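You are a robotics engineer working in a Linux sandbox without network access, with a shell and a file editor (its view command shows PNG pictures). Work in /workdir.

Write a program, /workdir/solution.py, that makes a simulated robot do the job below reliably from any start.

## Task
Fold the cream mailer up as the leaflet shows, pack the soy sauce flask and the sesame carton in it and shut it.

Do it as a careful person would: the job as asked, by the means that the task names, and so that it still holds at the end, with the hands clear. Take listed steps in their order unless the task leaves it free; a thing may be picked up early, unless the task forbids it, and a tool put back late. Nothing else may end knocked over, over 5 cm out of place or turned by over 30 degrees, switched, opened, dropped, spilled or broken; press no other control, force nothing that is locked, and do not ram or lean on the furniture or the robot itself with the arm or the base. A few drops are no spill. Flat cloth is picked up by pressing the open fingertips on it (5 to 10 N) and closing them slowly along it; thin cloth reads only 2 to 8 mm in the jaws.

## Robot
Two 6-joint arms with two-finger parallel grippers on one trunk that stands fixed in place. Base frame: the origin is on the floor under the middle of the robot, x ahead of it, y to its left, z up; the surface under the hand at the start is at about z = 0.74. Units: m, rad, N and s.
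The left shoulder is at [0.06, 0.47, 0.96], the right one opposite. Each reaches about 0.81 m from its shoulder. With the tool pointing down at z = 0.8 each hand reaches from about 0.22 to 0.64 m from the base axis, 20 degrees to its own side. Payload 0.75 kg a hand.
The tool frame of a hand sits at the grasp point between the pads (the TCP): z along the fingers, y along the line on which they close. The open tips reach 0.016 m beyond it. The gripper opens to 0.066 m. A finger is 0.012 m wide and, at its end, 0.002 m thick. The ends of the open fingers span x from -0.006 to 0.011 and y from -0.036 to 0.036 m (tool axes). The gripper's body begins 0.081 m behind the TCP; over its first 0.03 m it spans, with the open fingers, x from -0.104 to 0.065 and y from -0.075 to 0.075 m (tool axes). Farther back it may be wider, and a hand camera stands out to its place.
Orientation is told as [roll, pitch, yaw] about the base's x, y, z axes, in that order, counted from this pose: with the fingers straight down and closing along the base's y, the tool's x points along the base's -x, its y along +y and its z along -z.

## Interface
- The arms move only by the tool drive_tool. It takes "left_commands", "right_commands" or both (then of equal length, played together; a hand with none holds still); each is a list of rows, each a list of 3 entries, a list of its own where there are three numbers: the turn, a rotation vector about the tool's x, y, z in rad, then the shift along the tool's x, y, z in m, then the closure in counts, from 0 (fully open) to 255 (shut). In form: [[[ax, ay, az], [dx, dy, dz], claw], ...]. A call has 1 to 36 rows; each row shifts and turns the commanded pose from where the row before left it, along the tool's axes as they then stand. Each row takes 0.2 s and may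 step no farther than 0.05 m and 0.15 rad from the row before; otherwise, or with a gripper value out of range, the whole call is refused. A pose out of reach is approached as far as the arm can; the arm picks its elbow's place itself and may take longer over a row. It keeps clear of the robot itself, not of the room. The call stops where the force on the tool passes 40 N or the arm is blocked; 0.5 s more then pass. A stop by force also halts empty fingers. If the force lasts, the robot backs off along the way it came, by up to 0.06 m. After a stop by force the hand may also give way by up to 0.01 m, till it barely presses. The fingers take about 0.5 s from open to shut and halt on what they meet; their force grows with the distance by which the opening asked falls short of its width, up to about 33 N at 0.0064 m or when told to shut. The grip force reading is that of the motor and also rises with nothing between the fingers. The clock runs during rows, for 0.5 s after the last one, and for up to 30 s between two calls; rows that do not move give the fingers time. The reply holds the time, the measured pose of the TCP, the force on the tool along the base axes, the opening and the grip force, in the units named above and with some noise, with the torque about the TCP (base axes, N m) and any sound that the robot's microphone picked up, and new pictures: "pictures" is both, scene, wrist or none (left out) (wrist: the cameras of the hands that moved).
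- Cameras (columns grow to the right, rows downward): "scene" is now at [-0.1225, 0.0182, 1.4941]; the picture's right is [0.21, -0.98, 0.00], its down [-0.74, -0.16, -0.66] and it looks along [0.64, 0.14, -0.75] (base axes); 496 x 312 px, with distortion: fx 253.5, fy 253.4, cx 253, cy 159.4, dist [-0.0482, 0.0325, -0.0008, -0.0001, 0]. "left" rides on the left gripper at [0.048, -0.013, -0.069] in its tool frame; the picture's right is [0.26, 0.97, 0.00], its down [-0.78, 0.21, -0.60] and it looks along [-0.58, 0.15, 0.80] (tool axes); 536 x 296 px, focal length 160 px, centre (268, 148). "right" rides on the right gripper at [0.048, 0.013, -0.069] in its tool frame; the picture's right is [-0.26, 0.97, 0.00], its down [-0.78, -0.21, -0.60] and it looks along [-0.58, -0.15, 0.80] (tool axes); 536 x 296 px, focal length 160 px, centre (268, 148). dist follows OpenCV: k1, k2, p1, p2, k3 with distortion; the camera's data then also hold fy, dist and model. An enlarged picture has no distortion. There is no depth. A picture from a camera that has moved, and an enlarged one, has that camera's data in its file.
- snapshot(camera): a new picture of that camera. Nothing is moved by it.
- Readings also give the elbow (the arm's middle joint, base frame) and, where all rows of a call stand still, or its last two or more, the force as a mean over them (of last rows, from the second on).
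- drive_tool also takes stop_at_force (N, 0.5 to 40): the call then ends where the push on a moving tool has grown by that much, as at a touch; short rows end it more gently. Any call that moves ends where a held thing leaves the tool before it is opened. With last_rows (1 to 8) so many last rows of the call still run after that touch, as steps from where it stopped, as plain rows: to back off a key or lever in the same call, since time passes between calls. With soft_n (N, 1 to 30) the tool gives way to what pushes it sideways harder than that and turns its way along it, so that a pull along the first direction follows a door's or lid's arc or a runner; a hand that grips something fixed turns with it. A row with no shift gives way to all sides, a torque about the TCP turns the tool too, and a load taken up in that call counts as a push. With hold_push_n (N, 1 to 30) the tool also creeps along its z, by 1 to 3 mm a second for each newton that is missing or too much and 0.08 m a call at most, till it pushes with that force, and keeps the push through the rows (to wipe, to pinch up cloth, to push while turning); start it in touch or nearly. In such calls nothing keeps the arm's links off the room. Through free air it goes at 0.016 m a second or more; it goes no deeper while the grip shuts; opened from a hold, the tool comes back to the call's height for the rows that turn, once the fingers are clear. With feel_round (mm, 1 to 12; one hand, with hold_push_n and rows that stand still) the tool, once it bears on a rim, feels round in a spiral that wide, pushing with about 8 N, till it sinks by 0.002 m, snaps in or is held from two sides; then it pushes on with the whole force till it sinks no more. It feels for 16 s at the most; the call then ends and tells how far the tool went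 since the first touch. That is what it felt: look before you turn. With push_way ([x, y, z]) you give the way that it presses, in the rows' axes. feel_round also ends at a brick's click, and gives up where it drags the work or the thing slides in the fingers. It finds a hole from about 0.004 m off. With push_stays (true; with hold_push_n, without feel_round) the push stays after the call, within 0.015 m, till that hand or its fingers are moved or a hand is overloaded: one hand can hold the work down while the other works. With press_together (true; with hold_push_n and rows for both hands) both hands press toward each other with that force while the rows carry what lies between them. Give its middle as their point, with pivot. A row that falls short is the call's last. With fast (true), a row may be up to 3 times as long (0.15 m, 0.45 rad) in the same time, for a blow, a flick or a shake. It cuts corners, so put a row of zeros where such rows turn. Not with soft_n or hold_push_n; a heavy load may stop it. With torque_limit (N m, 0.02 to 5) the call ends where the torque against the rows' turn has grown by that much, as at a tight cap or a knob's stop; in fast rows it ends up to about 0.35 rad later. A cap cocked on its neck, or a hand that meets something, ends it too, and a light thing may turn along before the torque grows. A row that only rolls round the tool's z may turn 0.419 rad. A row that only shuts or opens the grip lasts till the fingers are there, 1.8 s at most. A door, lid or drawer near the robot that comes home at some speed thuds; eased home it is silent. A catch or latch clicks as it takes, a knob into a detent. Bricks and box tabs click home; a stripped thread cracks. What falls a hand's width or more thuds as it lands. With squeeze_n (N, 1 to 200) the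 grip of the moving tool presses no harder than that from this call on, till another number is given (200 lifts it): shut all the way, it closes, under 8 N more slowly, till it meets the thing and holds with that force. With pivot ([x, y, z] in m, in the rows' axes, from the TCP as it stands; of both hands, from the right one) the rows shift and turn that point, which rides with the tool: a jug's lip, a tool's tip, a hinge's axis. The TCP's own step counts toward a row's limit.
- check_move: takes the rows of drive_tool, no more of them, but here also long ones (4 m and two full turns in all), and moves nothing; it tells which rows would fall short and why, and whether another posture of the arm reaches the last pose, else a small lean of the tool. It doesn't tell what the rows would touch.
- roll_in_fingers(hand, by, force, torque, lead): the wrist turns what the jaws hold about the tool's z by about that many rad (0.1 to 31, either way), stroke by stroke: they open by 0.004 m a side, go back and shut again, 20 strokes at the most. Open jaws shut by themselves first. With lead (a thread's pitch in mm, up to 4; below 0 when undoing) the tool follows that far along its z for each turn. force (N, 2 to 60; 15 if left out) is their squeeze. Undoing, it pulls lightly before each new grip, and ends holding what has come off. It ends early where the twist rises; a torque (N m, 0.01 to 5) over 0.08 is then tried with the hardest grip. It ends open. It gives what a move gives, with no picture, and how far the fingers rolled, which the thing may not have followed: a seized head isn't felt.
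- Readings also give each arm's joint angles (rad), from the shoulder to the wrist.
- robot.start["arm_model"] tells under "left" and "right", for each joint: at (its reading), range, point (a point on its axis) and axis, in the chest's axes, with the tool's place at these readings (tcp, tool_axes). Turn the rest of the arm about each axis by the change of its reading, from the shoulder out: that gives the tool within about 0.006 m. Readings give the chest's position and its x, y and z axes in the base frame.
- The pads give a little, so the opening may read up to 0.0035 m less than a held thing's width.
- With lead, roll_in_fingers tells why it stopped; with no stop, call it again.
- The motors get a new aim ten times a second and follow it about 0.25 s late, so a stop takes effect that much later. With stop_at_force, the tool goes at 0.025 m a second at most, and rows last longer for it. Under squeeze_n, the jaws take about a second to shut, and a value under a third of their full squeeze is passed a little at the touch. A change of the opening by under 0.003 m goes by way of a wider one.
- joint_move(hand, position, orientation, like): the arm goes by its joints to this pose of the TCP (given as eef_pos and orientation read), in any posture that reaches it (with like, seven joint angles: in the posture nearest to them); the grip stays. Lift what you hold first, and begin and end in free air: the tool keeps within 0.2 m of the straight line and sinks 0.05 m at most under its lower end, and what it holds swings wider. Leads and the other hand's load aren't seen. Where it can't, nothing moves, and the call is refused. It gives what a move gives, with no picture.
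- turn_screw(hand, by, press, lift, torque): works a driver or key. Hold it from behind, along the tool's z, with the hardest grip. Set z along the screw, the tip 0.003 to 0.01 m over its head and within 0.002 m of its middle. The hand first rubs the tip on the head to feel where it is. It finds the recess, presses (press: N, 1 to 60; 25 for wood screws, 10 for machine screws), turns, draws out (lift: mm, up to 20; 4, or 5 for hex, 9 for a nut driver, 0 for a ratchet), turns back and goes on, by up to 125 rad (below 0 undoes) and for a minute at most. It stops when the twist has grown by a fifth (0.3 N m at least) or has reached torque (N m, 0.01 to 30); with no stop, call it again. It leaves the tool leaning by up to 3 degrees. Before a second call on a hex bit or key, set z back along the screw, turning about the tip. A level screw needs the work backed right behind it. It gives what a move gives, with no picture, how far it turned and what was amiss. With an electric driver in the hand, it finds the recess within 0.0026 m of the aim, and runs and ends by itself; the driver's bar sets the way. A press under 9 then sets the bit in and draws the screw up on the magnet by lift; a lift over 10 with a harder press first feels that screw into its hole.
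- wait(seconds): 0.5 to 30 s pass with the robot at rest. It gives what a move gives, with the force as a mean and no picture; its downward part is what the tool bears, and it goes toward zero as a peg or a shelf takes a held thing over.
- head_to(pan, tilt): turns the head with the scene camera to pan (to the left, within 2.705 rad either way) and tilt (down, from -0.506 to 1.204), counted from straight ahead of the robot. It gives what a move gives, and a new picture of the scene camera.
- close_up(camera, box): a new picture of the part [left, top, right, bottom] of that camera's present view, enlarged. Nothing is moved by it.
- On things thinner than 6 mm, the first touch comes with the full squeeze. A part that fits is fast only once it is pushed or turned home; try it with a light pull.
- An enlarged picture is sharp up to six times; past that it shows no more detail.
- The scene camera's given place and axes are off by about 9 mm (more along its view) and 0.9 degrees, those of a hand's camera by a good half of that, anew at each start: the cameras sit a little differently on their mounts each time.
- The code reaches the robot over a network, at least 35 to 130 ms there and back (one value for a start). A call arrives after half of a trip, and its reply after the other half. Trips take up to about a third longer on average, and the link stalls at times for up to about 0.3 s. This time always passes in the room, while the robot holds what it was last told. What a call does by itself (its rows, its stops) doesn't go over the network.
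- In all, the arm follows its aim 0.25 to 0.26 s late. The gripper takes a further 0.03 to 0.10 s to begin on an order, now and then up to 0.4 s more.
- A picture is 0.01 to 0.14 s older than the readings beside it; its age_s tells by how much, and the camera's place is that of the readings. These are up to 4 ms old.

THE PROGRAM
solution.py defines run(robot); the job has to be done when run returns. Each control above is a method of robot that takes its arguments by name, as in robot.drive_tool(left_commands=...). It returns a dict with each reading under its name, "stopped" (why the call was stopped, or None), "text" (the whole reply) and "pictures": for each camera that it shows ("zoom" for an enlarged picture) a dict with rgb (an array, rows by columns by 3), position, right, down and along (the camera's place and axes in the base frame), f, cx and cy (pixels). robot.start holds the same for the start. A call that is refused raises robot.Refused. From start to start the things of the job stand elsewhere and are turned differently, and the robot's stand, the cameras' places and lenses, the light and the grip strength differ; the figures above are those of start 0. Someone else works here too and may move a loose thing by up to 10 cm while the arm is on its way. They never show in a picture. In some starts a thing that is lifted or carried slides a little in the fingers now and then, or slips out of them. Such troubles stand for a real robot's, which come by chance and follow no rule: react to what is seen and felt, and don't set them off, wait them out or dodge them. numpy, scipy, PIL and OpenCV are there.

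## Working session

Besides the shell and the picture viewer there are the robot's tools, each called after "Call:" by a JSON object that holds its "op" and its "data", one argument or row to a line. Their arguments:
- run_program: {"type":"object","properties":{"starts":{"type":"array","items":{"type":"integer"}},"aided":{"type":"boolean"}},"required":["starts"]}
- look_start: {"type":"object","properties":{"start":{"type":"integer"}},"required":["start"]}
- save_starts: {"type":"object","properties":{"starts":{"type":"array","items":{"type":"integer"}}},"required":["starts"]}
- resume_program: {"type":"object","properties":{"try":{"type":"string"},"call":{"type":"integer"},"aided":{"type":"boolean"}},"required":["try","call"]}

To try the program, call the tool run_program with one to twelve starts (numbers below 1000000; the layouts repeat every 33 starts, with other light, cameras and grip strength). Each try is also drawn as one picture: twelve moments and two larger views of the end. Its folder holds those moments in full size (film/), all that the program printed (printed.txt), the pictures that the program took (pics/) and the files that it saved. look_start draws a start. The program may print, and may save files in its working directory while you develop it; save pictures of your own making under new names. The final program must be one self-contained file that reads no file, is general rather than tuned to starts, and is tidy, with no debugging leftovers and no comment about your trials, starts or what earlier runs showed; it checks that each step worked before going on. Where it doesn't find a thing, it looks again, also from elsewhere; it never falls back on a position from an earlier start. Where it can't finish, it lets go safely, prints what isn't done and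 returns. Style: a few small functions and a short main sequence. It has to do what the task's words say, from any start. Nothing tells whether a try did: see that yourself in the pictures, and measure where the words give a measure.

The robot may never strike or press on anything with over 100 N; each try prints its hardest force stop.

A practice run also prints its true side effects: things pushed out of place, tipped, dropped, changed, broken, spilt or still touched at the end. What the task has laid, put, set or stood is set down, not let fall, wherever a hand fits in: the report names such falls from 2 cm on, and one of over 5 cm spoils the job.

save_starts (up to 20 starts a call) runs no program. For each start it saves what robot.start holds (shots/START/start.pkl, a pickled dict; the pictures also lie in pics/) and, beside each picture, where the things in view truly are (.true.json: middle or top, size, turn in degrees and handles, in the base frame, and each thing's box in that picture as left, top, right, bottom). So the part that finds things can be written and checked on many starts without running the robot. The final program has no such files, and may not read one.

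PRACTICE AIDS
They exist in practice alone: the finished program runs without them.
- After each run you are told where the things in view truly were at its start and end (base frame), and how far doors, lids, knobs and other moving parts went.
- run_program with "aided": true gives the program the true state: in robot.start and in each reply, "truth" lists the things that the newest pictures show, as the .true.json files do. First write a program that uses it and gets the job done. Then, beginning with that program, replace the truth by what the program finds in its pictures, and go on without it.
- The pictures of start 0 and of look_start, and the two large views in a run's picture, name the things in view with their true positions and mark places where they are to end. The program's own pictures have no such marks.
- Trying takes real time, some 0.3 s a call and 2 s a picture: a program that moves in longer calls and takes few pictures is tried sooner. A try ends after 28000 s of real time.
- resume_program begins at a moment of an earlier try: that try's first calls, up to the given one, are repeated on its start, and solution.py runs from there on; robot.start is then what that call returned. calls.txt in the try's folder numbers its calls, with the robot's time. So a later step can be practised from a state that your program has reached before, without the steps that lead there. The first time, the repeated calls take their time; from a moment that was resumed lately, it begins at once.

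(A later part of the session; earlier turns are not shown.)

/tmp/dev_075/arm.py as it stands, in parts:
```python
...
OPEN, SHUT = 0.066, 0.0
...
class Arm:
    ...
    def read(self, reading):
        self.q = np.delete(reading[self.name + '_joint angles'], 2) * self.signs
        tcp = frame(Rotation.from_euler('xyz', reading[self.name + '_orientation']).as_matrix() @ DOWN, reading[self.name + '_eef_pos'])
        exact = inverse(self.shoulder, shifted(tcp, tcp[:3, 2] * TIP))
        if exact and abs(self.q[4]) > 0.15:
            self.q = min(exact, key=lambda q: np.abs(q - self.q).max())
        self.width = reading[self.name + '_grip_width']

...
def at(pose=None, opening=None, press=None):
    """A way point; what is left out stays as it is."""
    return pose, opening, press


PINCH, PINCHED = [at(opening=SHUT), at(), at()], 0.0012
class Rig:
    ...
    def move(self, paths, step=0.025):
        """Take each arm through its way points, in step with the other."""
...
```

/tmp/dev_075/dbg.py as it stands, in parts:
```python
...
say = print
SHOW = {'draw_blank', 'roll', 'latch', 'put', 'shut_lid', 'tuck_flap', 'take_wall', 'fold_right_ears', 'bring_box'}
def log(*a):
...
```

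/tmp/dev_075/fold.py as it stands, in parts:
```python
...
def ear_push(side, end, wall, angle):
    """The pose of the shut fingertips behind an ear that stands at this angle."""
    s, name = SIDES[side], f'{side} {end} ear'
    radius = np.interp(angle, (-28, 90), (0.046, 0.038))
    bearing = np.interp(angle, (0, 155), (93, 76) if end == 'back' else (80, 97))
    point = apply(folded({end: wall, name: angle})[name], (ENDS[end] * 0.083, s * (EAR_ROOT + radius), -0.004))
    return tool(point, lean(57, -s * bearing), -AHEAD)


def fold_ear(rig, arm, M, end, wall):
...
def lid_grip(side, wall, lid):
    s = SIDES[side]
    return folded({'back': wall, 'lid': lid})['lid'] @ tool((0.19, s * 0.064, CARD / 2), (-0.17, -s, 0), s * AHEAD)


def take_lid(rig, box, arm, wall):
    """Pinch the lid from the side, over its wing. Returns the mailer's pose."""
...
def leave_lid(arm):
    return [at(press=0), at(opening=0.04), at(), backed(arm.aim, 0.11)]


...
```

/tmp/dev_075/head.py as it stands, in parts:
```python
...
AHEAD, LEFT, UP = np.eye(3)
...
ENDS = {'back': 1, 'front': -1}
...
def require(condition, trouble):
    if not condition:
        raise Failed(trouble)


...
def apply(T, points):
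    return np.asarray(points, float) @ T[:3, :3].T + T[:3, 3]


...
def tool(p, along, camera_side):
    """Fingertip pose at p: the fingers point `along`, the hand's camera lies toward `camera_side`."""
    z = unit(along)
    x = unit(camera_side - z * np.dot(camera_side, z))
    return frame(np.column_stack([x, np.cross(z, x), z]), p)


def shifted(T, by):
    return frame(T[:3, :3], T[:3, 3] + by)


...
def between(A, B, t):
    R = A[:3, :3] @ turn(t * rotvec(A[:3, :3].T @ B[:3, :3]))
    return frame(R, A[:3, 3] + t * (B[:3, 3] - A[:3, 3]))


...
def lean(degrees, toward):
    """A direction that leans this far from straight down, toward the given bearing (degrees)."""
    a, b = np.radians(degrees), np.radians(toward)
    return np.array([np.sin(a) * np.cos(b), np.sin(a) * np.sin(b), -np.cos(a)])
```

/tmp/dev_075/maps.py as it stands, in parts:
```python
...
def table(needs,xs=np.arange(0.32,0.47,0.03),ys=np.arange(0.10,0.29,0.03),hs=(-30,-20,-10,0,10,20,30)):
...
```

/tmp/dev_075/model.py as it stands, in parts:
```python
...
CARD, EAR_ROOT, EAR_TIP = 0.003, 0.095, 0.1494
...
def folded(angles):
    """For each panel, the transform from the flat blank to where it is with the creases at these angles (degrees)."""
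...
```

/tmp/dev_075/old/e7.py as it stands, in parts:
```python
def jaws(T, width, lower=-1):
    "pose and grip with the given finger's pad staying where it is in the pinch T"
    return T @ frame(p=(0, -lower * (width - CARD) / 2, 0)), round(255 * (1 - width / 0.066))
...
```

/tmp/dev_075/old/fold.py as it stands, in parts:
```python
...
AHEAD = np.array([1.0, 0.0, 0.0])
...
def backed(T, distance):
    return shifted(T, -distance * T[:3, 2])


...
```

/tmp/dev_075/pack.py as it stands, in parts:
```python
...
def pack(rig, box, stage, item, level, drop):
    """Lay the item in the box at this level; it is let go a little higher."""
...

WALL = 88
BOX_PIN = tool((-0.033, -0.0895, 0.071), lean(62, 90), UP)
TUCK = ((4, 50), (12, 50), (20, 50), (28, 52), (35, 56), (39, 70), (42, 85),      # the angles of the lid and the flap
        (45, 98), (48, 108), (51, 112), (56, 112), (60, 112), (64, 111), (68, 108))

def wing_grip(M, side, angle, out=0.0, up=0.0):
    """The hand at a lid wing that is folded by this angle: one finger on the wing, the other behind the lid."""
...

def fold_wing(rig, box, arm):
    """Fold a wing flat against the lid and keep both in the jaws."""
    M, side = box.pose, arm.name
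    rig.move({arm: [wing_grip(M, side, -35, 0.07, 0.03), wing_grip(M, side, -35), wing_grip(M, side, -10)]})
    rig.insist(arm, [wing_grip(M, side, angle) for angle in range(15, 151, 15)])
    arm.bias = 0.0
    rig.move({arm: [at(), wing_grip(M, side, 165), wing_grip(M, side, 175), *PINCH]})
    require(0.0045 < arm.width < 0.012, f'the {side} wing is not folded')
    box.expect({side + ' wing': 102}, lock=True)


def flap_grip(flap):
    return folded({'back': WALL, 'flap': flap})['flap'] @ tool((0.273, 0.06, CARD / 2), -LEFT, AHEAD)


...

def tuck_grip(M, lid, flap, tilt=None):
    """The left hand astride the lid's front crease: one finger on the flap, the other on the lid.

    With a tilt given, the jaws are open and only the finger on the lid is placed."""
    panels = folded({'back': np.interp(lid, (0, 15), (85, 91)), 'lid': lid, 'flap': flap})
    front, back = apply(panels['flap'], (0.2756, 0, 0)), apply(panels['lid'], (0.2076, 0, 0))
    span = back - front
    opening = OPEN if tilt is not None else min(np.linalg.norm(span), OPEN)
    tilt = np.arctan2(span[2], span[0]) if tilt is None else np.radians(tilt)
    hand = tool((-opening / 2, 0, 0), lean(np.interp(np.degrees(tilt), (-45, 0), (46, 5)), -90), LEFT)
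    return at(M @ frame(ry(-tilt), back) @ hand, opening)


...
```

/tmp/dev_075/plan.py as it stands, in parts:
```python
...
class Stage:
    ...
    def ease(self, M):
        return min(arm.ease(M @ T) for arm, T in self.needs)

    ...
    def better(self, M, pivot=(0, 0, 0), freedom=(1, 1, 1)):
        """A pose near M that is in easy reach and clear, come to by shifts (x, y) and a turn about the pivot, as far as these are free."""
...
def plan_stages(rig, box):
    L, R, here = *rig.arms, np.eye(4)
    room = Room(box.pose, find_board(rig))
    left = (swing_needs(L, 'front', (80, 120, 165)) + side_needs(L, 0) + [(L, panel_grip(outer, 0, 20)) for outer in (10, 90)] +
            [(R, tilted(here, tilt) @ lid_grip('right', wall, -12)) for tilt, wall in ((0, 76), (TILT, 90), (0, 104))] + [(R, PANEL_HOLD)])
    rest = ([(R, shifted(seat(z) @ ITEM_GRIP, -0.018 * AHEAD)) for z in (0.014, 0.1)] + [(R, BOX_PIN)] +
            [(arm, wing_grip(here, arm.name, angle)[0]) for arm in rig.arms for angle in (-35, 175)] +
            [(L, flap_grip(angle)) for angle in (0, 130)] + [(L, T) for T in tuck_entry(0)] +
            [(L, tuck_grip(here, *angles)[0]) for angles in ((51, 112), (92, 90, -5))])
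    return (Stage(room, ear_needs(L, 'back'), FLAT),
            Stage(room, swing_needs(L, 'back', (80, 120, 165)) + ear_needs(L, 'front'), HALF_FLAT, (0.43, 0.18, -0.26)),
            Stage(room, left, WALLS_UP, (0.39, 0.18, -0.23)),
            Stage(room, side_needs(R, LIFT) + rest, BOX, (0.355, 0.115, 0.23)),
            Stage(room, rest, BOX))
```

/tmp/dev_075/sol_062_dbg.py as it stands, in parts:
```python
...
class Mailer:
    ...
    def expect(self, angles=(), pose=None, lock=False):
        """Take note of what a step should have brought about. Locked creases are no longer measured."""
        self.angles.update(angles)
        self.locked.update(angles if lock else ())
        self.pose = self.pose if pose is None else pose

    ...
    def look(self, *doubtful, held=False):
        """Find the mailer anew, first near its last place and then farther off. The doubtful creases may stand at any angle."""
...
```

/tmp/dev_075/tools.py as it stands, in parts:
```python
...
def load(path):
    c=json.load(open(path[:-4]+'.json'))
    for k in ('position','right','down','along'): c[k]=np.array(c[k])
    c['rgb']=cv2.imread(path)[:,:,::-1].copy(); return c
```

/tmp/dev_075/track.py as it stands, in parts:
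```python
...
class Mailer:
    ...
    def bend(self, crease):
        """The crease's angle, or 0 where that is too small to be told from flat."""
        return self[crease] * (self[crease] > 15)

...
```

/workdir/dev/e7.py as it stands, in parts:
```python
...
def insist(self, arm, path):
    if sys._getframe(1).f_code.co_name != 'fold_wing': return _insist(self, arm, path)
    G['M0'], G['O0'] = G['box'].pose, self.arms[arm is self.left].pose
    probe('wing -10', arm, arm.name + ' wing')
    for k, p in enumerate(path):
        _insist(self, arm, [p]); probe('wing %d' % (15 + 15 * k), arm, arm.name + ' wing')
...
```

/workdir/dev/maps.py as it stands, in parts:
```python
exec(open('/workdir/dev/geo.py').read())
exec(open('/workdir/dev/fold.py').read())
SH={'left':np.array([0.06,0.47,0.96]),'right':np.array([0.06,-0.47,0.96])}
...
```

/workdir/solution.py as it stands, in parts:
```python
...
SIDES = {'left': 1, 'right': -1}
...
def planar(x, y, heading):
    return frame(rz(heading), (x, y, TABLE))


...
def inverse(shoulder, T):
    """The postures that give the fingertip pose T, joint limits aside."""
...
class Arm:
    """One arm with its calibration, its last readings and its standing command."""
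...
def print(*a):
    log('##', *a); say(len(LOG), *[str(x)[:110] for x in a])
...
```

```bash
cd /workdir && cat p.sh; cat dev/dry.py; ls runs | tail -30; W=200 ./p.sh runs/077_start504 | grep -v "held thing left" | grep -v "latch:" | tail -90 | cut -c1-200
```

```text
#!/bin/bash
r=${1:-$(ls -td runs/* | head -1)}
cut -c1-${W:-200} $r/log.txt | sed -E -e 's/  +/ /g' -e 's/\[ /[/g' -e 's/heard: //' | sed -n "${2:-1},${3:-\$}p"
"offline dry run of solution.py (built WITHOUT dbg) on seen layouts: kinematics only.  python3 dev/dry.py [-v] layouts..."
import sys,pickle,json,glob,itertools
import numpy as np
exec(open('/workdir/solution.py').read())
args=sys.argv[1:]; V=bool(args and args[0]=='-v' and args.pop(0))
LAY=pickle.load(open('/workdir/dev/layouts.pkl','rb'))
def tag():
    f=sys._getframe(2)
    while f.f_code.co_name in('move','touch','insist','<listcomp>','play'): f=f.f_back
    return f.f_code.co_name
_t=Arm.target
def target(self,T,o,p):
    last=self.posture(self.aim); r=_t(self,T,o,p); q=self.posture(T)
    if np.abs(q-last).max()>0.45: print('!! fast joint',tag(),self.name,np.degrees(q).round())
    TRACE.append((self.name,T,o,q,tag())); return r
Arm.target=target
def play(self,rows,**kw):
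    self.clicks+=2; n=max(len(r) for r in rows.values()); CLOCK[0]+=0.2*n+0.6*np.ceil(n/36)
    for a in rows:
        for t in rows[a]:
            r=a.row(*t)
            if np.linalg.norm(r[0])>0.15 or np.linalg.norm(r[1])>0.05: print('!! long row',tag(),a.name,np.linalg.norm(r[0]),np.linalg.norm(r[1]))
        a.q=a.posture(a.aim); a.width=(a.opening and a.opening+0.0005) or (0.05 if tag() in('pick','put') else 0.008)
    if V: print('  %.0fs'%CLOCK[0],tag(),*[np.degrees(a.q).round().astype(int) for a in self.arms])
Rig.play=play
def jump(self,arm,T):
    arm.q=arm.posture(T); arm.command=arm.q; arm.aim=T; CLOCK[0]+=2.5
Rig.jump=jump
Rig.wait=lambda self,s: CLOCK.__setitem__(0,CLOCK[0]+s)
Rig.hand_view=lambda self,a: None
class Fake:
    class Refused(Exception): pass
Mailer.look=lambda self,*a,**k: self.pose
def calibrate(*a): pass
def find_blank(rig):
    m=l['cream mailer']; return planar(*m['centre'][:2],np.radians(m['yaw']+90))
def find_board(rig):
    f,c=l['soy sauce flask'],l['sesame carton']
    return apply(planar(*(np.add(f['centre'],c['centre'])/2)[:2],np.radians(f['yaw']-3)),[(*p,0) for p in rectangle(-.085,-.085,.085,.085)])[:,:2]
def true_item(n): return frame(rz(np.radians(l[n]['yaw']+90)),(*l[n]['centre'][:2],0.748))
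Item.find=lambda self,rig: true_item(self.name)
Item.match=lambda self,cam,pose,*a: (1,pose)
flip=itertools.cycle((False,True))
def packed(*a): return next(flip)
_better = Stage.better
def better(self, *a):
    M = _better(self, *a)
    print('  %d,%d,%d e%.2f c%d' % (*1000*M[:2, 3], np.degrees(heading_of(M)), self.ease(M), 1000*self.room.clearance(M,self.strips)),end=''); return M
Stage.better = better
_cg=choose_grip
def choose_grip(arm,pose):
    g=_cg(arm,pose); print('  grip tilt %.0f e%.2f'%(np.degrees(np.arcsin(g[2,1])),arm.ease(shifted(g,0.09*UP))),end=''); return g
corners=np.array(list(itertools.product((-0.028,0.028),(-0.075,0.075),(-0.097,-0.125)))+list(itertools.product((-0.104,),(-0.024,0.024),(-0.1,-0.15)))+list(itertools.product((0.065,),(-0.03,0.03),(-0.083,-0.115)))+list(itertools.product((-0.035,0.035),(-0.035,0.035),(-0.24,))))
for n in (map(int,args) if args else LAY):
    l=LAY[n]; TRACE=[]; CLOCK=[0.0]
    r=Fake(); r.start=pickle.load(open(f'/workdir/shots/{n}/start.pkl','rb'))
    print('==',n,end=''); A={k:Arm(k,r.start) for k in SIDES}
    run(r); print(' least', sorted({(round(min(A[nm].ease(T) for nm,T,o,q,g in TRACE if g==tg),2),tg) for tg in {t[4] for t in TRACE}})[:3],end=''); print('  time %.0f'%CLOCK[0])
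    seen=set()
    for nm,T,o,q,tg in TRACE:
        P=apply(T,corners)
        if P[:,2].min()<TABLE+0.004 and (tg,nm,'t') not in seen: seen.add((tg,nm,'t')); print('!! table',tg,nm,round(P[:,2].min()-TABLE,3))
        if ((P[:,0]<0.19)&(P[:,2]<0.845)).any() and (tg,nm,'p') not in seen: seen.add((tg,nm,'p')); print('!! platform',tg,nm)
        for it,size in ((FLASK.name,(.119,.05)),(CARTON.name,(.085,.052))):
            d=apply(np.linalg.inv(true_item(it)),np.r_[P,T[None,:3,3]])
            if nm=='right' and tg not in('pick','put','shut_lid') and ((np.abs(d[:,:2])<np.array(size)/2+0.02).all(1)&(d[:,2]<0.035)).any() and (tg,it) not in seen: seen.add((tg,it)); print('!! near',it,tg)
072_start345
072_start347
072_start348
072_start366
073_start18
073_start330
073_start331
073_start341
074_start18
074_start330
074_start7
075_start12
075_start18
075_start330
075_start411
076_start430
076_start435
076_start439
076_start445
076_start464
076_start470
076_start475
076_start479
076_start499
076_start504
076_start509
076_start514
077_start330
077_start435
077_start504
 P front 80 crease 42 box 13,5,5.7 byhand 9,4,2.3 tip -50,-111,28 short 1,4 w 0.0 9.0 f85 b-1 l-1
 P front 95 crease 69 box 12,5,5.0 byhand 9,4,2.0 tip -43,-104,28 short -1,5 w 0.0 9.0 f85 b-1 l-1
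 P front 110 crease 86 box 13,6,4.8 byhand 9,5,1.9 tip -42,-98,28 short -3,8 w 0.0 9.0 f85 b-1 l-1
 P front 125 crease 111 box 11,6,3.1 byhand 10,7,1.7 tip -36,-94,27 short -7,11 w 0.0 8.9 f85 b-1 l-1
 P front 140 crease 132 box -4,0,-0.9 byhand -1,1,-0.5 tip -24,-75,29 short -3,5 w 0.0 8.6 f85 b84 l-1
 P front 155 crease 144 box -5,-1,-1.0 byhand -2,0,-0.7 tip -29,-68,29 short -5,6 w 0.0 8.6 f85 b84 l-1
102 LOOK fold_right_ears:1259 444s d=1,-1,-0.2 t2 rfe=85 | L-15,93,27 w8.6 R-20,-166,97 w0.0 fit 0.69 rfe?85 rbe?105 
103 fold_right_ears:1262 451s d=-0,3,0.6 t0 ri=8 rt=9 ro=39 | L-17,97,-81 w8.6 R-22,-178,-30 w3.6 
104 roll:1212 457s d=-1,-1,0.0 t0 rfe=90 rt=93 ro=90 ri=45 rbe=90 | L-17,94,26 w8.6 R-23,-85,42 w31.5 
109 LOOK roll_right_side:1290 473s d=-3,-1,0.0 t0 | fit 0.91 
110 LOOK bring_box:1295 473s d=-3,-1,0.0 t0 | fit 0.94 
111 LOOK packed:1359 473s d=-3,-1,0.0 t0 | fit 0.93 
112 flask find 477s d=-3,-1,-0.2 t0 | 0.52 err -3,-0,-1 z0.748 t0 
113 flask find 477s d=-3,-1,-0.2 t0 | 0.53 err -3,-0,-1 z0.748 t0 
114 flask lies_at 484s d=-2,-1,-0.4 t0 | 0.58 err -1,3,0 z0.748 t0 
115 LOOK put:1348 488s d=-3,-1,0.0 t0 | fit 0.93 
116 put:1348 493s d=-3,-1,-0.0 t0 | R-20,5,101 w52.1 
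117 LOOK put:1349 493s d=-3,-1,-0.1 t0 | R-20,6,101 w52.1 fit 0.87 
118 put:1351 495s d=-1,-1,0.7 t0 | R1,6,23 w52.1 
119 put:1353 497s d=-0,-1,0.9 t0 | R3,7,24 w63.0 
120 put:1354 500s d=-1,-2,0.7 t0 | R-15,-146,104 w63.0 
121 LOOK packed:1359 500s d=-3,-1,-0.1 t0 | R-19,-144,104 w63.0 fit 0.91 
122 LOOK bring_box:1295 500s d=-3,-1,-0.2 t0 | R-19,-144,104 w63.0 fit 0.90 
123 LOOK packed:1359 500s d=-3,-1,-0.2 t0 | R-19,-145,104 w63.0 fit 0.90 
124 carton find 504s d=-3,-1,-0.1 t0 | 0.67 err -3,0,0 z0.748 t0 
125 carton find 504s d=-3,-1,-0.1 t0 | 0.68 err -3,0,0 z0.748 t0 
126 carton lies_at 510s d=-3,-1,-0.2 t0 | 0.21 err 7,-5,9 z0.748 t0 
127 carton lies_at 510s d=-3,-1,-0.2 t0 | 0.53 err -3,-1,-1 z0.748 t0 
128 LOOK put:1348 514s d=-3,-1,-0.2 t0 | fit 0.90 
129 put:1348 518s d=-3,-1,-0.2 t0 | R-19,5,104 w50.6 
130 LOOK put:1349 518s d=-1,-1,-0.2 t0 | R-18,5,104 w50.6 fit 0.88 
131 put:1351 521s d=-1,-1,-0.2 t0 | R1,5,40 w50.6 
132 put:1353 522s d=-1,-1,-0.2 t0 | R2,5,40 w61.3 
133 put:1354 525s d=-1,-1,-0.2 t0 | R-15,-147,99 w61.3 
134 LOOK packed:1359 525s d=-3,-1,-0.1 t0 | R-16,-147,99 w61.3 fit 0.91 
135 LOOK fold_wings_and_flap:1423 525s d=-3,-1,-0.2 t0 | R-16,-147,99 w61.3 fit 0.90 
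136 LOOK bring_box:1295 525s d=-3,-1,-0.2 t0 | R-16,-147,99 w61.3 fit 0.91 
137 LOOK take_lid:1079 532s d=-3,-1,-0.2 t0 | L63,171,179 w65.9 R-17,-147,100 w61.3 fit 0.89 
138 LOOK fold_wings_and_flap:1428 537s d=-3,-0,-0.1 t1 | L68,63,127 w2.3 R-18,-147,101 w61.3 fit 0.84 
 P wing -10 crease 9 box -3,-0,-0.1 byhand 0,0,0.0 tip 78,-128,135 short 0,2 w 0.0 2.3 f-1 b85 l2
 P wing 15 crease 22 box -3,-0,-0.6 byhand -0,0,-0.1 tip 68,-131,136 short -0,4 w 10.6 2.3 f-1 b85 l2
 P wing 30 crease 25 box -5,0,-1.3 byhand -1,0,-0.2 tip 71,-130,136 short -4,7 w 24.1 2.3 f-1 b85 l2
 P wing 45 crease 51 box -5,1,-1.8 byhand -1,0,-0.2 tip 64,-115,136 short 1,-3 w 36.1 2.4 f-1 b85 l2
 P wing 60 crease 62 box -6,1,-2.4 byhand -1,0,-0.4 tip 64,-110,136 short 1,1 w 47.1 2.4 f-1 b85 l2
 P wing 75 crease 78 box -6,1,-2.4 byhand -1,0,-0.4 tip 59,-98,136 short 1,-1 w 50.9 2.4 f-1 b85 l2
 P wing 90 crease 92 box -6,1,-2.4 byhand -1,0,-0.4 tip 58,-88,139 short 1,-0 w 51.6 2.4 f-1 b85 l2
 P wing 105 crease 106 box -5,1,-2.2 byhand -1,0,-0.4 tip 56,-77,139 short 1,0 w 49.2 2.4 f-1 b85 l2
 P wing 120 crease 120 box -5,1,-1.8 byhand -0,0,-0.3 tip 55,-65,138 short 2,-2 w 43.7 2.4 f-1 b85 l2
 P wing 135 crease 134 box -6,2,-2.4 byhand -0,0,-0.4 tip 59,-58,137 short 1,-1 w 38.2 2.4 f-1 b85 l2
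 P wing 150 crease 152 box -8,3,-3.7 byhand -2,0,-0.6 tip 64,-51,137 short 0,-0 w 22.8 2.1 f-1 b85 l2
150 LOOK fold_wings_and_flap:1431 563s d=-3,-1,0.0 t0 rw=172 | L65,171,152 w39.9 R65,-51,124 w8.1 fit 0.85 rw?102 
151 LOOK crease_flap:1416 577s d=-3,-1,-0.4 t0 li=6 lw=-8 fl=65 | L34,158,195 w35.0 R61,-52,120 w7.8 fit 0.75 fl?65 li?2 rw?102 
 P wing -10 crease -1 box -3,-1,-0.4 byhand 0,-0,-0.0 tip 77,128,133 short 0,0 w 0.0 7.8 f-1 b85 l6
 P wing 15 crease 11 box -4,-1,0.2 byhand -0,0,-0.0 tip 69,130,134 short -2,-2 w 10.4 7.8 f-1 b85 l6
 P wing 30 crease 14 box -8,-3,2.6 byhand -1,0,0.1 tip 74,129,135 short -2,-4 w 23.2 8.2 f-1 b85 l5
 P wing 45 crease 19 box -12,-8,6.3 byhand -1,0,0.2 tip 79,118,136 short 3,1 w 36.1 8.7 f-1 b85 l3
 P wing 60 crease 18 box -15,-10,8.3 byhand -2,1,0.3 tip 87,111,137 short -1,-2 w 46.9 8.8 f-1 b85 l3
 P wing 75 crease 18 box -16,-11,9.0 byhand -4,-1,0.9 tip 91,102,140 short -7,-4 w 50.2 8.3 f-1 b85 l4
 P wing 90 crease 18 box -17,-12,9.8 byhand -4,-1,1.3 tip 95,94,138 short -11,-8 w 53.9 8.7 f-1 b85 l4
 P wing 105 crease 17 box -17,-17,11.8 byhand -2,-4,1.4 tip 93,85,137 short -7,-8 w 48.6 9.7 f-1 b85 l5
 P wing 120 crease 17 box -12,-26,12.0 byhand 6,-12,0.4 tip 91,86,137 short -10,-10 w 42.8 10.9 f-1 b85 l6
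 P wing 135 crease 16 box -7,-36,12.4 byhand 14,-20,-0.4 tip 88,87,136 short -9,-9 w 34.0 11.7 f-1 b85 l7
 P wing 150 crease 18 box -2,-40,10.9 byhand 19,-25,-1.2 tip 83,88,136 short -9,-10 w 22.7 11.4 f-1 b85 l7
## fold_wings_and_flap: the left wing is not folded
163 before let_go 598s d=-3,-18,6.2 t0 lw=15 | L70,54,133 w0.2 R68,-62,117 w8.3 
164 LOOK fold_wings_and_flap:1423 613s d=-1,-1,-0.4 t0 lw=9 li=-1 | fit 0.71 
165 LOOK take_lid:1079 619s d=0,-1,-0.2 t0 rw=104 | L65,173,181 w63.9 fit 0.69 f?105 
166 LOOK fold_wings_and_flap:1428 624s d=-1,-0,-0.1 t2 | L71,61,133 w2.0 fit 0.81 f?104 
167 FAILED fold_wing:1395 624s d=-1,-0,-0.1 t2 | L71,61,133 w2.0 
## fold_wings_and_flap: the right arm cannot reach [0.537 -0.005 0.875]
168 before let_go 624s d=-1,-0,-0.1 t2 | L71,61,133 w2.0 
169 LOOK fold_wings_and_flap:1423 641s d=-0,-0,0.0 t0 | fit 0.79 
170 LOOK take_lid:1079 646s d=0,-0,0.1 t0 | L62,172,181 w65.8 fit 0.81 f?104 
171 LOOK fold_wings_and_flap:1428 652s d=-1,-0,-0.3 t1 | L71,64,131 w2.2 fit 0.79 f?104 
172 FAILED fold_wing:1395 652s d=-1,-0,-0.3 t1 | L71,64,131 w2.2 
## fold_wings_and_flap: the right arm cannot reach [0.536 -0.004 0.875]
173 before let_go 652s d=-1,-0,-0.3 t1 | L71,64,131 w2.2 
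174 LOOK fold_wings_and_flap:1423 669s d=0,-0,0.4 t0 | fit 0.81 
175 LOOK take_lid:1079 675s d=0,-0,0.0 t0 | L63,173,181 w65.5 fit 0.78 f?103 
176 LOOK fold_wings_and_flap:1428 680s d=-1,-1,-0.4 t1 | L70,62,132 w2.3 fit 0.80 f?103 
177 FAILED fold_wing:1395 680s d=-1,-1,-0.4 t1 | L70,62,132 w2.3 
## fold_wings_and_flap: the right arm cannot reach [0.561 -0.069 0.905]
178 before let_go 680s d=-1,-1,-0.4 t1 | L70,62,132 w2.3 
179 LOOK fold_wings_and_flap:1423 697s d=-0,-0,-0.3 t0 | fit 0.80 
180 LOOK take_lid:1079 702s d=0,-1,-0.1 t0 | L62,174,179 w66.0 fit 0.81 f?103 
181 LOOK fold_wings_and_flap:1428 708s d=-1,-0,-0.4 t1 | L70,63,130 w2.1 fit 0.81 f?103 
182 FAILED fold_wing:1395 708s d=-1,-0,-0.4 t1 | L70,63,130 w2.1 
## fold_wings_and_flap: the right arm cannot reach [0.56 -0.068 0.905]
183 before let_go 708s d=-1,-0,-0.4 t1 | L70,63,130 w2.1 
## Not done: shutting the mailer (the right arm cannot reach [0.56 -0.068 0.905]).
```

```bash
cd /workdir && for s in 504 330; do echo == $s; grep -E "  P (front|back)" runs/077_start$s/log.txt | cut -c1-110; done
```

```text
== 504
  P back -28 crease -5 box -1,-2,-0.1 byhand 1,-1,0.1 tip 89,-129,25 short -1,-2 w 0.0 8.5 f85 b-1 l-1
  P back -10 crease 0 box -2,-2,-0.1 byhand 0,-1,0.0 tip 78,-137,23 short -2,2 w 0.0 8.5 f85 b-1 l-1
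  P back 5 crease 7 box -3,-3,-1.0 byhand -1,-2,-0.4 tip 70,-138,23 short -2,3 w 0.0 8.5 f85 b-1 l-1
  P back 20 crease 16 box -5,-3,-1.8 byhand -2,-2,-0.7 tip 64,-137,24 short -3,5 w 0.0 8.5 f85 b-1 l-1
  P back 35 crease 21 box -8,-4,-2.8 byhand -3,-3,-1.2 tip 60,-131,25 short -4,6 w 0.0 8.6 f85 b-1 l-1
  P back 50 crease 35 box -8,-4,-3.1 byhand -4,-3,-1.3 tip 53,-126,25 short -4,7 w 0.0 8.6 f85 b-1 l-1
  P back 65 crease 54 box -8,-4,-2.8 byhand -3,-3,-1.0 tip 45,-117,27 short -4,6 w 0.0 9.0 f85 b-1 l-1
  P back 80 crease 71 box -6,-4,-2.4 byhand -2,-2,-0.8 tip 39,-108,27 short -4,6 w 0.0 8.9 f85 b-1 l-1
  P back 95 crease 86 box -5,-3,-2.1 byhand -1,-2,-0.4 tip 36,-100,27 short -4,7 w 0.0 8.9 f85 b-1 l-1
  P back 110 crease 99 box -4,-3,-1.2 byhand -1,-2,-0.3 tip 34,-92,27 short -4,8 w 0.0 8.9 f85 b-1 l-1
  P back 125 crease 115 box -1,-2,-0.1 byhand 2,-1,0.5 tip 31,-83,28 short -3,7 w 0.0 8.7 f85 b84 l-1
  P back 140 crease 130 box 2,-1,1.2 byhand 3,0,0.8 tip 31,-72,30 short -2,3 w 0.0 8.7 f85 b84 l-1
  P back 155 crease 142 box 3,-0,1.3 byhand 4,0,1.0 tip 37,-66,29 short -1,3 w 0.0 8.7 f85 b84 l-1
  P front -28 crease -1 box -1,-0,0.3 byhand -0,-0,-0.1 tip -87,-133,23 short -0,1 w 0.0 8.7 f85 b84 l-1
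  P front -10 crease -1 box -1,-0,0.3 byhand -0,-0,-0.1 tip -74,-138,24 short 0,1 w 0.0 8.7 f85 b-1 l-1
  P front 5 crease 4 box -1,-1,0.6 byhand 0,-0,0.2 tip -65,-137,25 short 2,-1 w 0.0 8.7 f85 b-1 l-1
  P front 20 crease 12 box 2,1,1.6 byhand 3,1,0.8 tip -58,-136,26 short 1,0 w 0.0 8.8 f85 b-1 l-1
  P front 35 crease 21 box 3,2,1.9 byhand 4,2,0.9 tip -50,-134,26 short 0,2 w 0.0 8.8 f85 b-1 l-1
  P front 50 crease 26 box 6,2,3.1 byhand 5,2,1.4 tip -48,-129,26 short 1,3 w 0.0 8.8 f85 b-1 l-1
  P front 65 crease 31 box 10,4,4.4 byhand 7,3,2.1 tip -49,-119,27 short 2,1 w 0.0 8.9 f85 b-1 l-1
  P front 80 crease 42 box 13,5,5.7 byhand 9,4,2.3 tip -50,-111,28 short 1,4 w 0.0 9.0 f85 b-1 l-1
  P front 95 crease 69 box 12,5,5.0 byhand 9,4,2.0 tip -43,-104,28 short -1,5 w 0.0 9.0 f85 b-1 l-1
  P front 110 crease 86 box 13,6,4.8 byhand 9,5,1.9 tip -42,-98,28 short -3,8 w 0.0 9.0 f85 b-1 l-1
  P front 125 crease 111 box 11,6,3.1 byhand 10,7,1.7 tip -36,-94,27 short -7,11 w 0.0 8.9 f85 b-1 l-1
  P front 140 crease 132 box -4,0,-0.9 byhand -1,1,-0.5 tip -24,-75,29 short -3,5 w 0.0 8.6 f85 b84 l-1
  P front 155 crease 144 box -5,-1,-1.0 byhand -2,0,-0.7 tip -29,-68,29 short -5,6 w 0.0 8.6 f85 b84 l-1
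== 330
  P back -28 crease -6 box 1,0,0.1 byhand 1,-1,-0.0 tip 86,-132,21 short 0,-1 w 0.0 8.3 f83 b84 l-1
  P back -10 crease 2 box 0,-0,-0.5 byhand 0,-1,-0.1 tip 75,-137,18 short 0,-0 w 0.0 8.3 f83 b84 l-1
  P back 5 crease 7 box -2,-1,-1.2 byhand -1,-1,-0.5 tip 69,-140,19 short -1,3 w 0.0 8.3 f83 b84 l-1
  P back 20 crease 14 box -4,-2,-2.0 byhand -2,-2,-0.9 tip 63,-138,20 short -2,5 w 0.0 8.4 f83 b84 l-1
  P back 35 crease 22 box -5,-2,-2.5 byhand -2,-2,-1.0 tip 57,-135,21 short -4,6 w 0.0 8.4 f83 b-1 l-1
  P back 50 crease 34 box -6,-2,-3.0 byhand -3,-2,-1.3 tip 52,-128,22 short -5,7 w 0.0 8.4 f83 b-1 l-1
  P back 65 crease 50 box -6,-2,-3.0 byhand -3,-2,-1.3 tip 45,-119,20 short -5,7 w 0.0 8.4 f83 b-1 l-1
  P back 80 crease 69 box -6,-2,-2.8 byhand -3,-2,-0.9 tip 40,-110,21 short -5,6 w 0.0 8.4 f83 b-1 l-1
  P back 95 crease 87 box -4,-2,-2.4 byhand -2,-2,-0.8 tip 35,-100,21 short -4,5 w 0.0 8.4 f83 b-1 l-1
  P back 110 crease 100 box -2,-1,-1.2 byhand -0,-2,-0.2 tip 33,-92,24 short -5,6 w 0.0 8.4 f83 b84 l-1
  P back 125 crease 117 box 0,0,-0.1 byhand 1,-1,0.2 tip 30,-83,24 short -4,5 w 0.0 8.3 f83 b84 l-1
  P back 140 crease 130 box 3,1,0.5 byhand 2,-0,0.6 tip 31,-74,24 short -2,4 w 0.0 8.3 f83 b84 l-1
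  P back 155 crease 142 box 4,1,1.4 byhand 3,-0,0.9 tip 36,-68,24 short -2,3 w 0.0 8.3 f83 b84 l-1
  P front -28 crease -4 box 1,1,0.3 byhand -0,-0,-0.1 tip -89,-133,18 short 0,-1 w 0.0 8.3 f84 b84 l-1
  P front -10 crease -4 box 1,1,0.3 byhand -0,-0,-0.1 tip -76,-139,19 short 0,-0 w 0.0 8.3 f84 b84 l-1
  P front 5 crease 4 box 1,1,0.5 byhand 0,-0,0.3 tip -68,-139,20 short 3,-1 w 0.0 8.3 f84 b84 l-1
  P front 20 crease 14 box 3,2,1.0 byhand 2,0,0.5 tip -59,-138,21 short 2,-0 w 0.0 8.3 f84 b84 l-1
  P front 35 crease 27 box 4,2,1.2 byhand 2,1,0.7 tip -48,-133,22 short -1,-0 w 0.0 8.4 f84 b84 l-1
  P front 50 crease 29 box 8,3,3.4 byhand 5,1,1.5 tip -50,-126,21 short 1,-0 w 0.0 8.4 f84 b84 l-1
  P front 65 crease 46 box 9,3,3.6 byhand 5,1,1.5 tip -45,-117,22 short 1,-1 w 0.0 8.4 f84 b84 l-1
  P front 80 crease 65 box 8,3,3.4 byhand 5,1,1.3 tip -38,-110,23 short -0,1 w 0.0 8.4 f84 b84 l-1
  P front 95 crease 83 box 8,3,3.0 byhand 4,1,1.1 tip -36,-101,23 short -0,2 w 0.0 8.4 f84 b84 l-1
  P front 110 crease 104 box 7,3,2.7 byhand 4,1,0.8 tip -33,-93,24 short -2,4 w 0.0 8.4 f84 b84 l-1
  P front 125 crease 118 box 4,2,0.9 byhand 3,1,0.2 tip -28,-84,23 short -4,4 w 0.0 8.3 f84 b84 l-1
  P front 140 crease 132 box 1,2,-0.1 byhand 0,0,-0.3 tip -29,-77,24 short -4,6 w 0.0 8.4 f84 b84 l-1
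  P front 155 crease 142 box -4,0,-1.5 byhand -3,-1,-1.0 tip -31,-69,24 short -4,5 w 0.0 8.4 f84 b84 l-1
```

```bash
cd /workdir && rm -rf /tmp/dev_077 && cp -r dev /tmp/dev_077 && python3 - <<'EOF'
import re
p='dev/fold.py'; s=open(p).read()
old='''    point = apply(folded({end: wall, name: angle})[name], (ENDS[end] * 0.083, s * (EAR_ROOT + radius), -0.004))
    return tool(point, lean(57, -s * bearing), -AHEAD)
'''
new='''    point = apply(folded({end: wall, name: angle})[name], (ENDS[end] * 0.083, s * (EAR_ROOT + radius), -0.004))
    give = np.interp(angle, (5, 50, 95, 140), (0, 0.011, 0.009, 0)) * (side == 'right')     # the lifted mailer yields to the push
    return tool(point - ENDS[end] * give * AHEAD, lean(57, -s * bearing), -AHEAD)
'''
assert old in s; s=s.replace(old,new); open(p,'w').write(s)

p='dev/pack.py'; s=open(p).read()
a=s.index('def fold_wing(rig'); b=s.index('def tuck_grip')
new='''def edge_grip(panel, angle):
    """The pinch on the flap or a wing of the upright lid, with that panel folded by this angle."""
    s = -1 if panel == 'right wing' else 1
    grip = tool((0.273, 0.06, CARD / 2), -LEFT, AHEAD) if panel == 'flap' else tool((0.194, s * 0.116, CARD / 2), (-0.3, -s, 0), AHEAD)
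    return folded({'back': WALL, panel: angle})[panel] @ grip


def crease(rig, box, arm, panel, far):
    """Pinch the flap or a wing and swing it this far about its crease, which twists the lid but does not push it."""
    M, start, rest = box.pose, box.bend(panel), far - 65
    grip = M @ edge_grip(panel, start)
    rig.move({arm: [at(backed(grip, 0.1 if panel == 'flap' else 0.07), OPEN), backed(grip, 0.045), grip, *PINCH]})
    require(arm.width > PINCHED, f'the {panel} is not in the jaws')
    rig.move({arm: [M @ edge_grip(panel, angle) for angle in range(10, far + 1, 15) if angle > start]})
    require(arm.width > PINCHED, f'the {panel} slipped')
    rig.move({arm: [M @ edge_grip(panel, far - less) for less in (20, 40, 60)] + [at(opening=0.035), at()]})
    rig.move({arm: [backed(arm.aim, 0.1 if panel == 'flap' else 0.05)]})
    box.expect({panel: rest})


def fold_wing(rig, box, arm):
    """Fold a wing flat against the lid and keep both in the jaws."""
    M, side, wing = box.pose, arm.name, arm.name + ' wing'
    if not box.bend(wing):
        crease(rig, box, arm, wing, 85)
    start = max(box[wing] - 60, -25)
    rig.move({arm: [wing_grip(M, side, start, 0.05, 0.02), wing_grip(M, side, start)]})
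    rig.insist(arm, [wing_grip(M, side, angle) for angle in range(0, 151, 15) if angle > start])
    arm.bias = 0.0
    rig.move({arm: [at(), wing_grip(M, side, 165), wing_grip(M, side, 175), *PINCH]})
    require(0.0045 < arm.width < 0.012, f'the {wing} is not folded')
    box.expect({wing: 102}, lock=True)


def hold_lid(rig, box, stage):
    """The left hand pinches the lid, slides the box by it unless it stands well, and presses it on the table."""
    arm = rig.left
    M = take_lid(rig, box, arm, WALL)
    if stage.ease(M) < 0.07:
        goal = stage.better(M)
        rig.move({arm: [between(M, goal, t) @ lid_grip('left', WALL, 0) for t in np.linspace(0.2, 1, 5)]})
        box.expect(pose=goal)
    rig.move({arm: [at(press=10), at(press=20)]})
    box.look(held=True)


def fold_wings_and_flap(rig, box, stage):
    """One hand holds the lid while the other folds."""
    L, R = rig.arms
    box.look()
    hold_lid(rig, box, stage)
    fold_wing(rig, box, R)
    rig.move({L: leave_lid(L), R: [at(press=10), at(press=20)]})
    box.look(held=True)
    if box['flap'] < 50:
        crease(rig, box, L, 'flap', 130)
        box.look('flap', held=True)
        require(box['flap'] > 50, 'the flap is not folded')
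    fold_wing(rig, box, L)
    rig.move({arm: [at(press=0)] + [wing_grip(box.pose, arm.name, angle) for angle in (160, 140, 120, 100, 80)] +
              [wing_grip(box.pose, arm.name, 80, 0.08, 0.02)] for arm in rig.arms})


'''
s=s[:a]+new+s[b:]; open(p,'w').write(s)
p='dev/plan.py'; s=open(p).read()
old="[(L, flap_grip(angle)) for angle in (0, 130)]"
assert old in s; s=s.replace(old,"[(L, edge_grip('flap', angle)) for angle in (0, 130)]"); open(p,'w').write(s)
EOF
export OMP_NUM_THREADS=1; ./build.sh && python3 dev/dry.py 9 0 13 2>&1 | cut -c1-330
```

```text
== 9  477,182,-13 e0.20 c14  415,174,-13 e0.16 c11  407,69,12 e0.18 c8  457,304,30 e0.15 c9  grip tilt 11 e0.36  grip tilt 0 e0.56fold_wings_and_flap: the right arm cannot reach [ 0.469 -0.023  0.877]
fold_wings_and_flap: the right arm cannot reach [ 0.469 -0.023  0.877]
fold_wings_and_flap: the right arm cannot reach [ 0.469 -0.023  0.877]
fold_wings_and_flap: the right arm cannot reach [ 0.469 -0.023  0.877]
fold_wings_and_flap: the right arm cannot reach [ 0.469 -0.023  0.877]
Not done: shutting the mailer (the right arm cannot reach [ 0.469 -0.023  0.877]).
 least [(np.float64(0.15), 'fold_ear'), (np.float64(0.15), 'raise_ear'), (np.float64(0.16), 'put')]  time 449
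== 0  430,180,-14 e0.32 c26  390,180,-13 e0.21 c22  355,115,13 e0.19 c44  366,148,32 e0.17 c10  grip tilt 0 e0.55  grip tilt 0 e0.64fold_wings_and_flap: the right arm cannot reach [0.42  0.022 0.877]
fold_wings_and_flap: the right arm cannot reach [0.42  0.022 0.877]
fold_wings_and_flap: the right arm cannot reach [0.42  0.022 0.877]
fold_wings_and_flap: the right arm cannot reach [0.42  0.022 0.877]
fold_wings_and_flap: the right arm cannot reach [0.42  0.022 0.877]
Not done: shutting the mailer (the right arm cannot reach [0.42  0.022 0.877]).
 least [(np.float64(0.09), 'crease'), (np.float64(0.13), 'put'), (np.float64(0.18), 'draw_blank')]  time 449
== 13  430,180,-14 e0.32 c78  390,180,-13 e0.21 c73  355,115,13 e0.19 c80  332,249,-4 e0.16 c-7  grip tilt 0 e0.66  grip tilt 0 e0.53fold_wings_and_flap: the right arm cannot reach [0.42  0.022 0.877]
fold_wings_and_flap: the right arm cannot reach [0.42  0.022 0.877]
fold_wings_and_flap: the right arm cannot reach [0.42  0.022 0.877]
fold_wings_and_flap: the right arm cannot reach [0.42  0.022 0.877]
fold_wings_and_flap: the right arm cannot reach [0.42  0.022 0.877]
Not done: shutting the mailer (the right arm cannot reach [0.42  0.022 0.877]).
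 least [(np.float64(0.09), 'crease'), (np.float64(0.13), 'put'), (np.float64(0.16), 'take_ear')]  time 451
```

```bash
cd /workdir && cat > /tmp/m.py <<'EOF'
import pickle,numpy as np
exec(open('/workdir/solution.py').read())
st=pickle.load(open('/workdir/shots/0/start.pkl','rb'))
A={k:Arm(k,st) for k in SIDES}
for M in (planar(.355,.115,.23),planar(.407,.069,.21)):
  for side,s in SIDES.items():
    for dn,sl in ((0.3,0),(0.45,0),(0.7,0)):
        row=[]
        for a in (0,20,40,60,85):
            T=M@folded({'back':WALL,side+' wing':a})[side+' wing']@tool((0.194,s*0.116,CARD/2),(-dn,-s,0),AHEAD)
            arm=A[side]; q=inverse(arm.shoulder,T)
            row.append('%.2f %s'%(arm.ease(T),np.degrees(q[0][3:]).round().astype(int) if q else ''))
        print(side,dn,*row)
EOF
python3 /tmp/m.py
```

```text
left 0.3 0.72 [-100   68  -26] 0.47 [-134   62  -13] -0.14 [-180   60   -2] 0.05 [133  60  11] 0.01 [92 68 29]
left 0.45 0.73 [-94  60 -34] 0.50 [-129   49  -21] -0.13 [-179   44   -2] 0.10 [129  47  19] 0.10 [87 61 36]
left 0.7 0.72 [-83  50 -49] 0.43 [-114   33  -40] -0.09 [-177   22   -4] 0.36 [114  31  38] 0.34 [76 52 50]
right 0.3 0.31 [86 65 62] 0.50 [111  46  46] 0.32 [154  35  19] 0.35 [-152   34  -18] 0.45 [-101   50  -51]
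right 0.45 0.35 [77 61 70] 0.54 [99 40 58] 0.26 [143  23  30] 0.25 [-142   23  -28] 0.40 [-89  44 -62]
right 0.7 0.38 [62 59 83] 0.47 [74 35 83] 0.06 [93 12 80] 0.05 [-90  12 -80] 0.45 [-68  41 -83]
left 0.3 0.69 [-101   64  -34] 0.65 [-135   55  -19] -0.11 [-178   51   -2] 0.59 [136  53  16] 0.55 [94 64 36]
left 0.45 0.76 [-94  56 -42] 0.61 [-128   43  -28] -0.10 [-177   37   -3] 0.54 [130  41  24] 0.50 [88 57 44]
left 0.7 0.69 [-80  48 -58] 0.37 [-109   30  -49] -0.04 [-174   17   -6] 0.31 [111  26  46] 0.48 [74 50 59]
right 0.3 0.26 [82 70 65] 0.47 [104  51  50] 0.50 [141  37  27] 0.11 [-166   33   -8] 0.51 [-109   46  -45]
right 0.45 0.30 [74 67 71] 0.51 [92 45 61] 0.32 [129  27  39] 0.20 [-160   21  -14] 0.54 [-97  39 -58]
right 0.7 0.33 [60 65 82] 0.54 [71 41 82] 0.17 [88 18 80] -0.05 [-106    6  -68] 0.46 [-72  35 -83]
```

```bash
cd /workdir && sed -i 's/((0.3,0),(0.45,0),(0.7,0))/((1.2,0),(1.5,0),(2,0),(3,0))/; s/(0.194,s\*0.116/(0.2,s*0.122/' /tmp/m.py && python3 /tmp/m.py
```

```text
left 1.2 0.60 [-57  43 -78] 0.28 [-62  24 -94] -0.03 [ -12    7 -168] 0.24 [58 22 98] 0.59 [52 46 77]
left 1.5 0.60 [-46  43 -90] 0.32 [ -42   27 -115] -0.06 [  -5   17 -175] 0.29 [ 36  25 120] 0.64 [41 45 88]
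left 2 0.63 [ -33   45 -104] 0.43 [ -26   33 -132] -0.09 [  -3   27 -177] 0.41 [ 20  32 137] 0.66 [ 30  47 101]
left 3 0.71 [ -21   49 -117] 0.48 [ -14   42 -144] -0.11 [  -3   39 -178] 0.42 [  9  42 148] 0.73 [ 18  50 114]
right 1.2 0.39 [ 41  63 102] 0.56 [ 39  42 118] 0.33 [ 21  27 152] 0.32 [ -17   27 -153] 0.53 [ -37   47 -113]
right 1.5 0.36 [ 33  67 109] 0.53 [ 29  49 127] 0.22 [ 14  37 159] 0.21 [ -10   37 -160] 0.50 [ -28   53 -122]
right 2 0.22 [ 25  73 116] 0.47 [ 20  58 136] 0.14 [  9  49 164] 0.14 [  -6   49 -164] 0.44 [ -19   61 -130]
right 3 0.05 [ 17  84 122] 0.30 [ 12  70 142] 0.09 [  5  64 167] 0.09 [  -3   64 -167] 0.23 [ -11   73 -137]
left 1.2 0.62 [-53  44 -86] 0.29 [ -54   25 -104] 0.03 [ -11   11 -170] 0.24 [ 48  22 110] 0.66 [49 46 86]
left 1.5 0.64 [-42  45 -98] 0.37 [ -36   30 -123] -0.05 [  -6   20 -175] 0.33 [ 30  28 129] 0.67 [38 47 96]
left 2 0.70 [ -30   49 -109] 0.50 [ -22   37 -137] -0.08 [  -4   32 -177] 0.48 [ 17  36 142] 0.72 [ 27  50 108]
left 3 0.80 [ -19   54 -120] 0.44 [ -13   47 -147] -0.10 [  -3   44 -178] 0.36 [  8  46 151] 0.82 [ 16  55 118]
right 1.2 0.34 [41 69 99] 0.54 [ 40  47 112] 0.37 [ 28  30 140] 0.10 [  -9   25 -166] 0.58 [ -36   42 -118]
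right 1.5 0.28 [ 33  72 105] 0.51 [ 31  52 121] 0.39 [ 19  39 149] 0.04 [  -5   35 -170] 0.55 [ -26   48 -127]
right 2 0.16 [ 26  77 111] 0.46 [ 22  60 130] 0.28 [ 12  50 156] -0.00 [  -2   48 -172] 0.49 [ -17   57 -136]
right 3 0.01 [ 17  87 117] 0.29 [ 14  72 136] 0.20 [  7  64 160] -0.03 [  -1   62 -173] 0.33 [ -10   69 -142]
```

```bash
cd /workdir && python3 - <<'EOF'
p='dev/pack.py'; s=open(p).read()
a=s.index('def edge_grip'); b=s.index('def hold_lid')
new='''def edge_grip(panel, angle):
    """The pinch on the flap or a wing of the upright lid, with that panel folded by this angle."""
    return folded({'back': WALL, panel: angle})[panel] @ EDGE_GRIPS[panel]


def crease(rig, box, arm, panel, far, rest):
    """Pinch the flap or a wing and swing it far about its crease, which twists the lid but does not push it; let go where it rests."""
    M, start = box.pose, box.bend(panel)
    grip = M @ edge_grip(panel, start)
    rig.move({arm: [at(shifted(backed(grip, 0.045), 0.055 * arm.side * M[:3, 1]), OPEN), backed(grip, 0.045), grip, *PINCH]})
    require(arm.width > PINCHED, f'the {panel} is not in the jaws')
    rig.move({arm: [M @ edge_grip(panel, angle) for angle in range(10, far + 1, 15) if angle > start]})
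    require(arm.width > PINCHED, f'the {panel} slipped')
    rig.move({arm: [M @ edge_grip(panel, angle) for angle in np.linspace(far, rest + 7, 4)[1:]] + [at(opening=0.035), at()]})
    rig.move({arm: [backed(arm.aim, 0.045), shifted(backed(arm.aim, 0.045), 0.055 * arm.side * M[:3, 1])]})
    box.expect({panel: rest})


def fold_wing(rig, box, arm):
    """Fold a wing flat against the lid and keep both in the jaws."""
    M, side, wing = box.pose, arm.name, arm.name + ' wing'
    if not box.bend(wing):
        crease(rig, box, arm, wing, 85, 35)
    start = box[wing] - 55
    rig.move({arm: [wing_grip(M, side, start, 0.06, 0.03), wing_grip(M, side, start)]})
    rig.insist(arm, [wing_grip(M, side, angle) for angle in range(0, 151, 15) if angle > start])
    arm.bias = 0.0
    rig.move({arm: [at(), wing_grip(M, side, 165), wing_grip(M, side, 175), *PINCH]})
    require(0.0045 < arm.width < 0.012, f'the {wing} is not folded')
    box.expect({wing: 102}, lock=True)


'''
s=s[:a]+new+s[b:]
s=s.replace("crease(rig, box, L, 'flap', 130)","crease(rig, box, L, 'flap', 130, 63)")
s=s.replace("WALL = 88\n","""WALL = 88
EDGE_GRIPS = {'flap': tool((0.273, 0.06, CARD / 2), -LEFT, AHEAD),
              **{side + ' wing': tool((0.192, s * 0.116, CARD / 2), (-1.6, -s, 0), -AHEAD) for side, s in SIDES.items()}}
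""")
open(p,'w').write(s)
p='dev/plan.py'; s=open(p).read()
old="for angle in (-35, 175)] +\n"
assert old in s; s=s.replace(old,"for angle in (-20, 175)] +\n            [(arm, backed(edge_grip(arm.name + ' wing', angle), 0.045)) for arm in rig.arms for angle in (0, 45)] +\n"); open(p,'w').write(s)
EOF
export OMP_NUM_THREADS=1; ./build.sh && python3 dev/dry.py 9 0 13 7 2>&1 | sed 's/np.float64//g' | cut -c1-330
```

```text
== 9  477,182,-13 e0.20 c14  415,174,-13 e0.16 c11  408,65,13 e0.18 c9  457,304,30 e0.15 c9  grip tilt 11 e0.36  grip tilt 0 e0.56 least [((0.15), 'fold_ear'), ((0.15), 'raise_ear'), ((0.17), 'put')]  time 438
== 0  430,180,-14 e0.32 c26  390,180,-13 e0.21 c22  355,115,13 e0.19 c44  366,148,32 e0.17 c10  grip tilt 0 e0.55  grip tilt 0 e0.64 least [((0.13), 'put'), ((0.16), 'crease'), ((0.18), 'draw_blank')]  time 437
== 13  430,180,-14 e0.32 c78  390,180,-13 e0.21 c73  355,115,13 e0.19 c80  332,249,-4 e0.16 c-7  grip tilt 0 e0.66  grip tilt 0 e0.53 least [((0.13), 'put'), ((0.16), 'crease'), ((0.16), 'take_ear')]  time 440
== 7  430,180,-14 e0.32 c126  390,180,-13 e0.21 c121  355,115,13 e0.19 c114  316,224,-8 e0.17 c10  grip tilt 0 e0.87  grip tilt 0 e0.84 least [((0.13), 'put'), ((0.16), 'crease'), ((0.18), 'take_ear')]  time 442
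```

```bash
cd /workdir && sed -i "s/SHOW = {'draw_blank',/SHOW = {'crease', 'draw_blank',/" dev/dbg.py && ./build.sh dbg.py e7.py && python3 -c "import ast;ast.parse(open('solution.py').read())"
```

```text
(no output)
```

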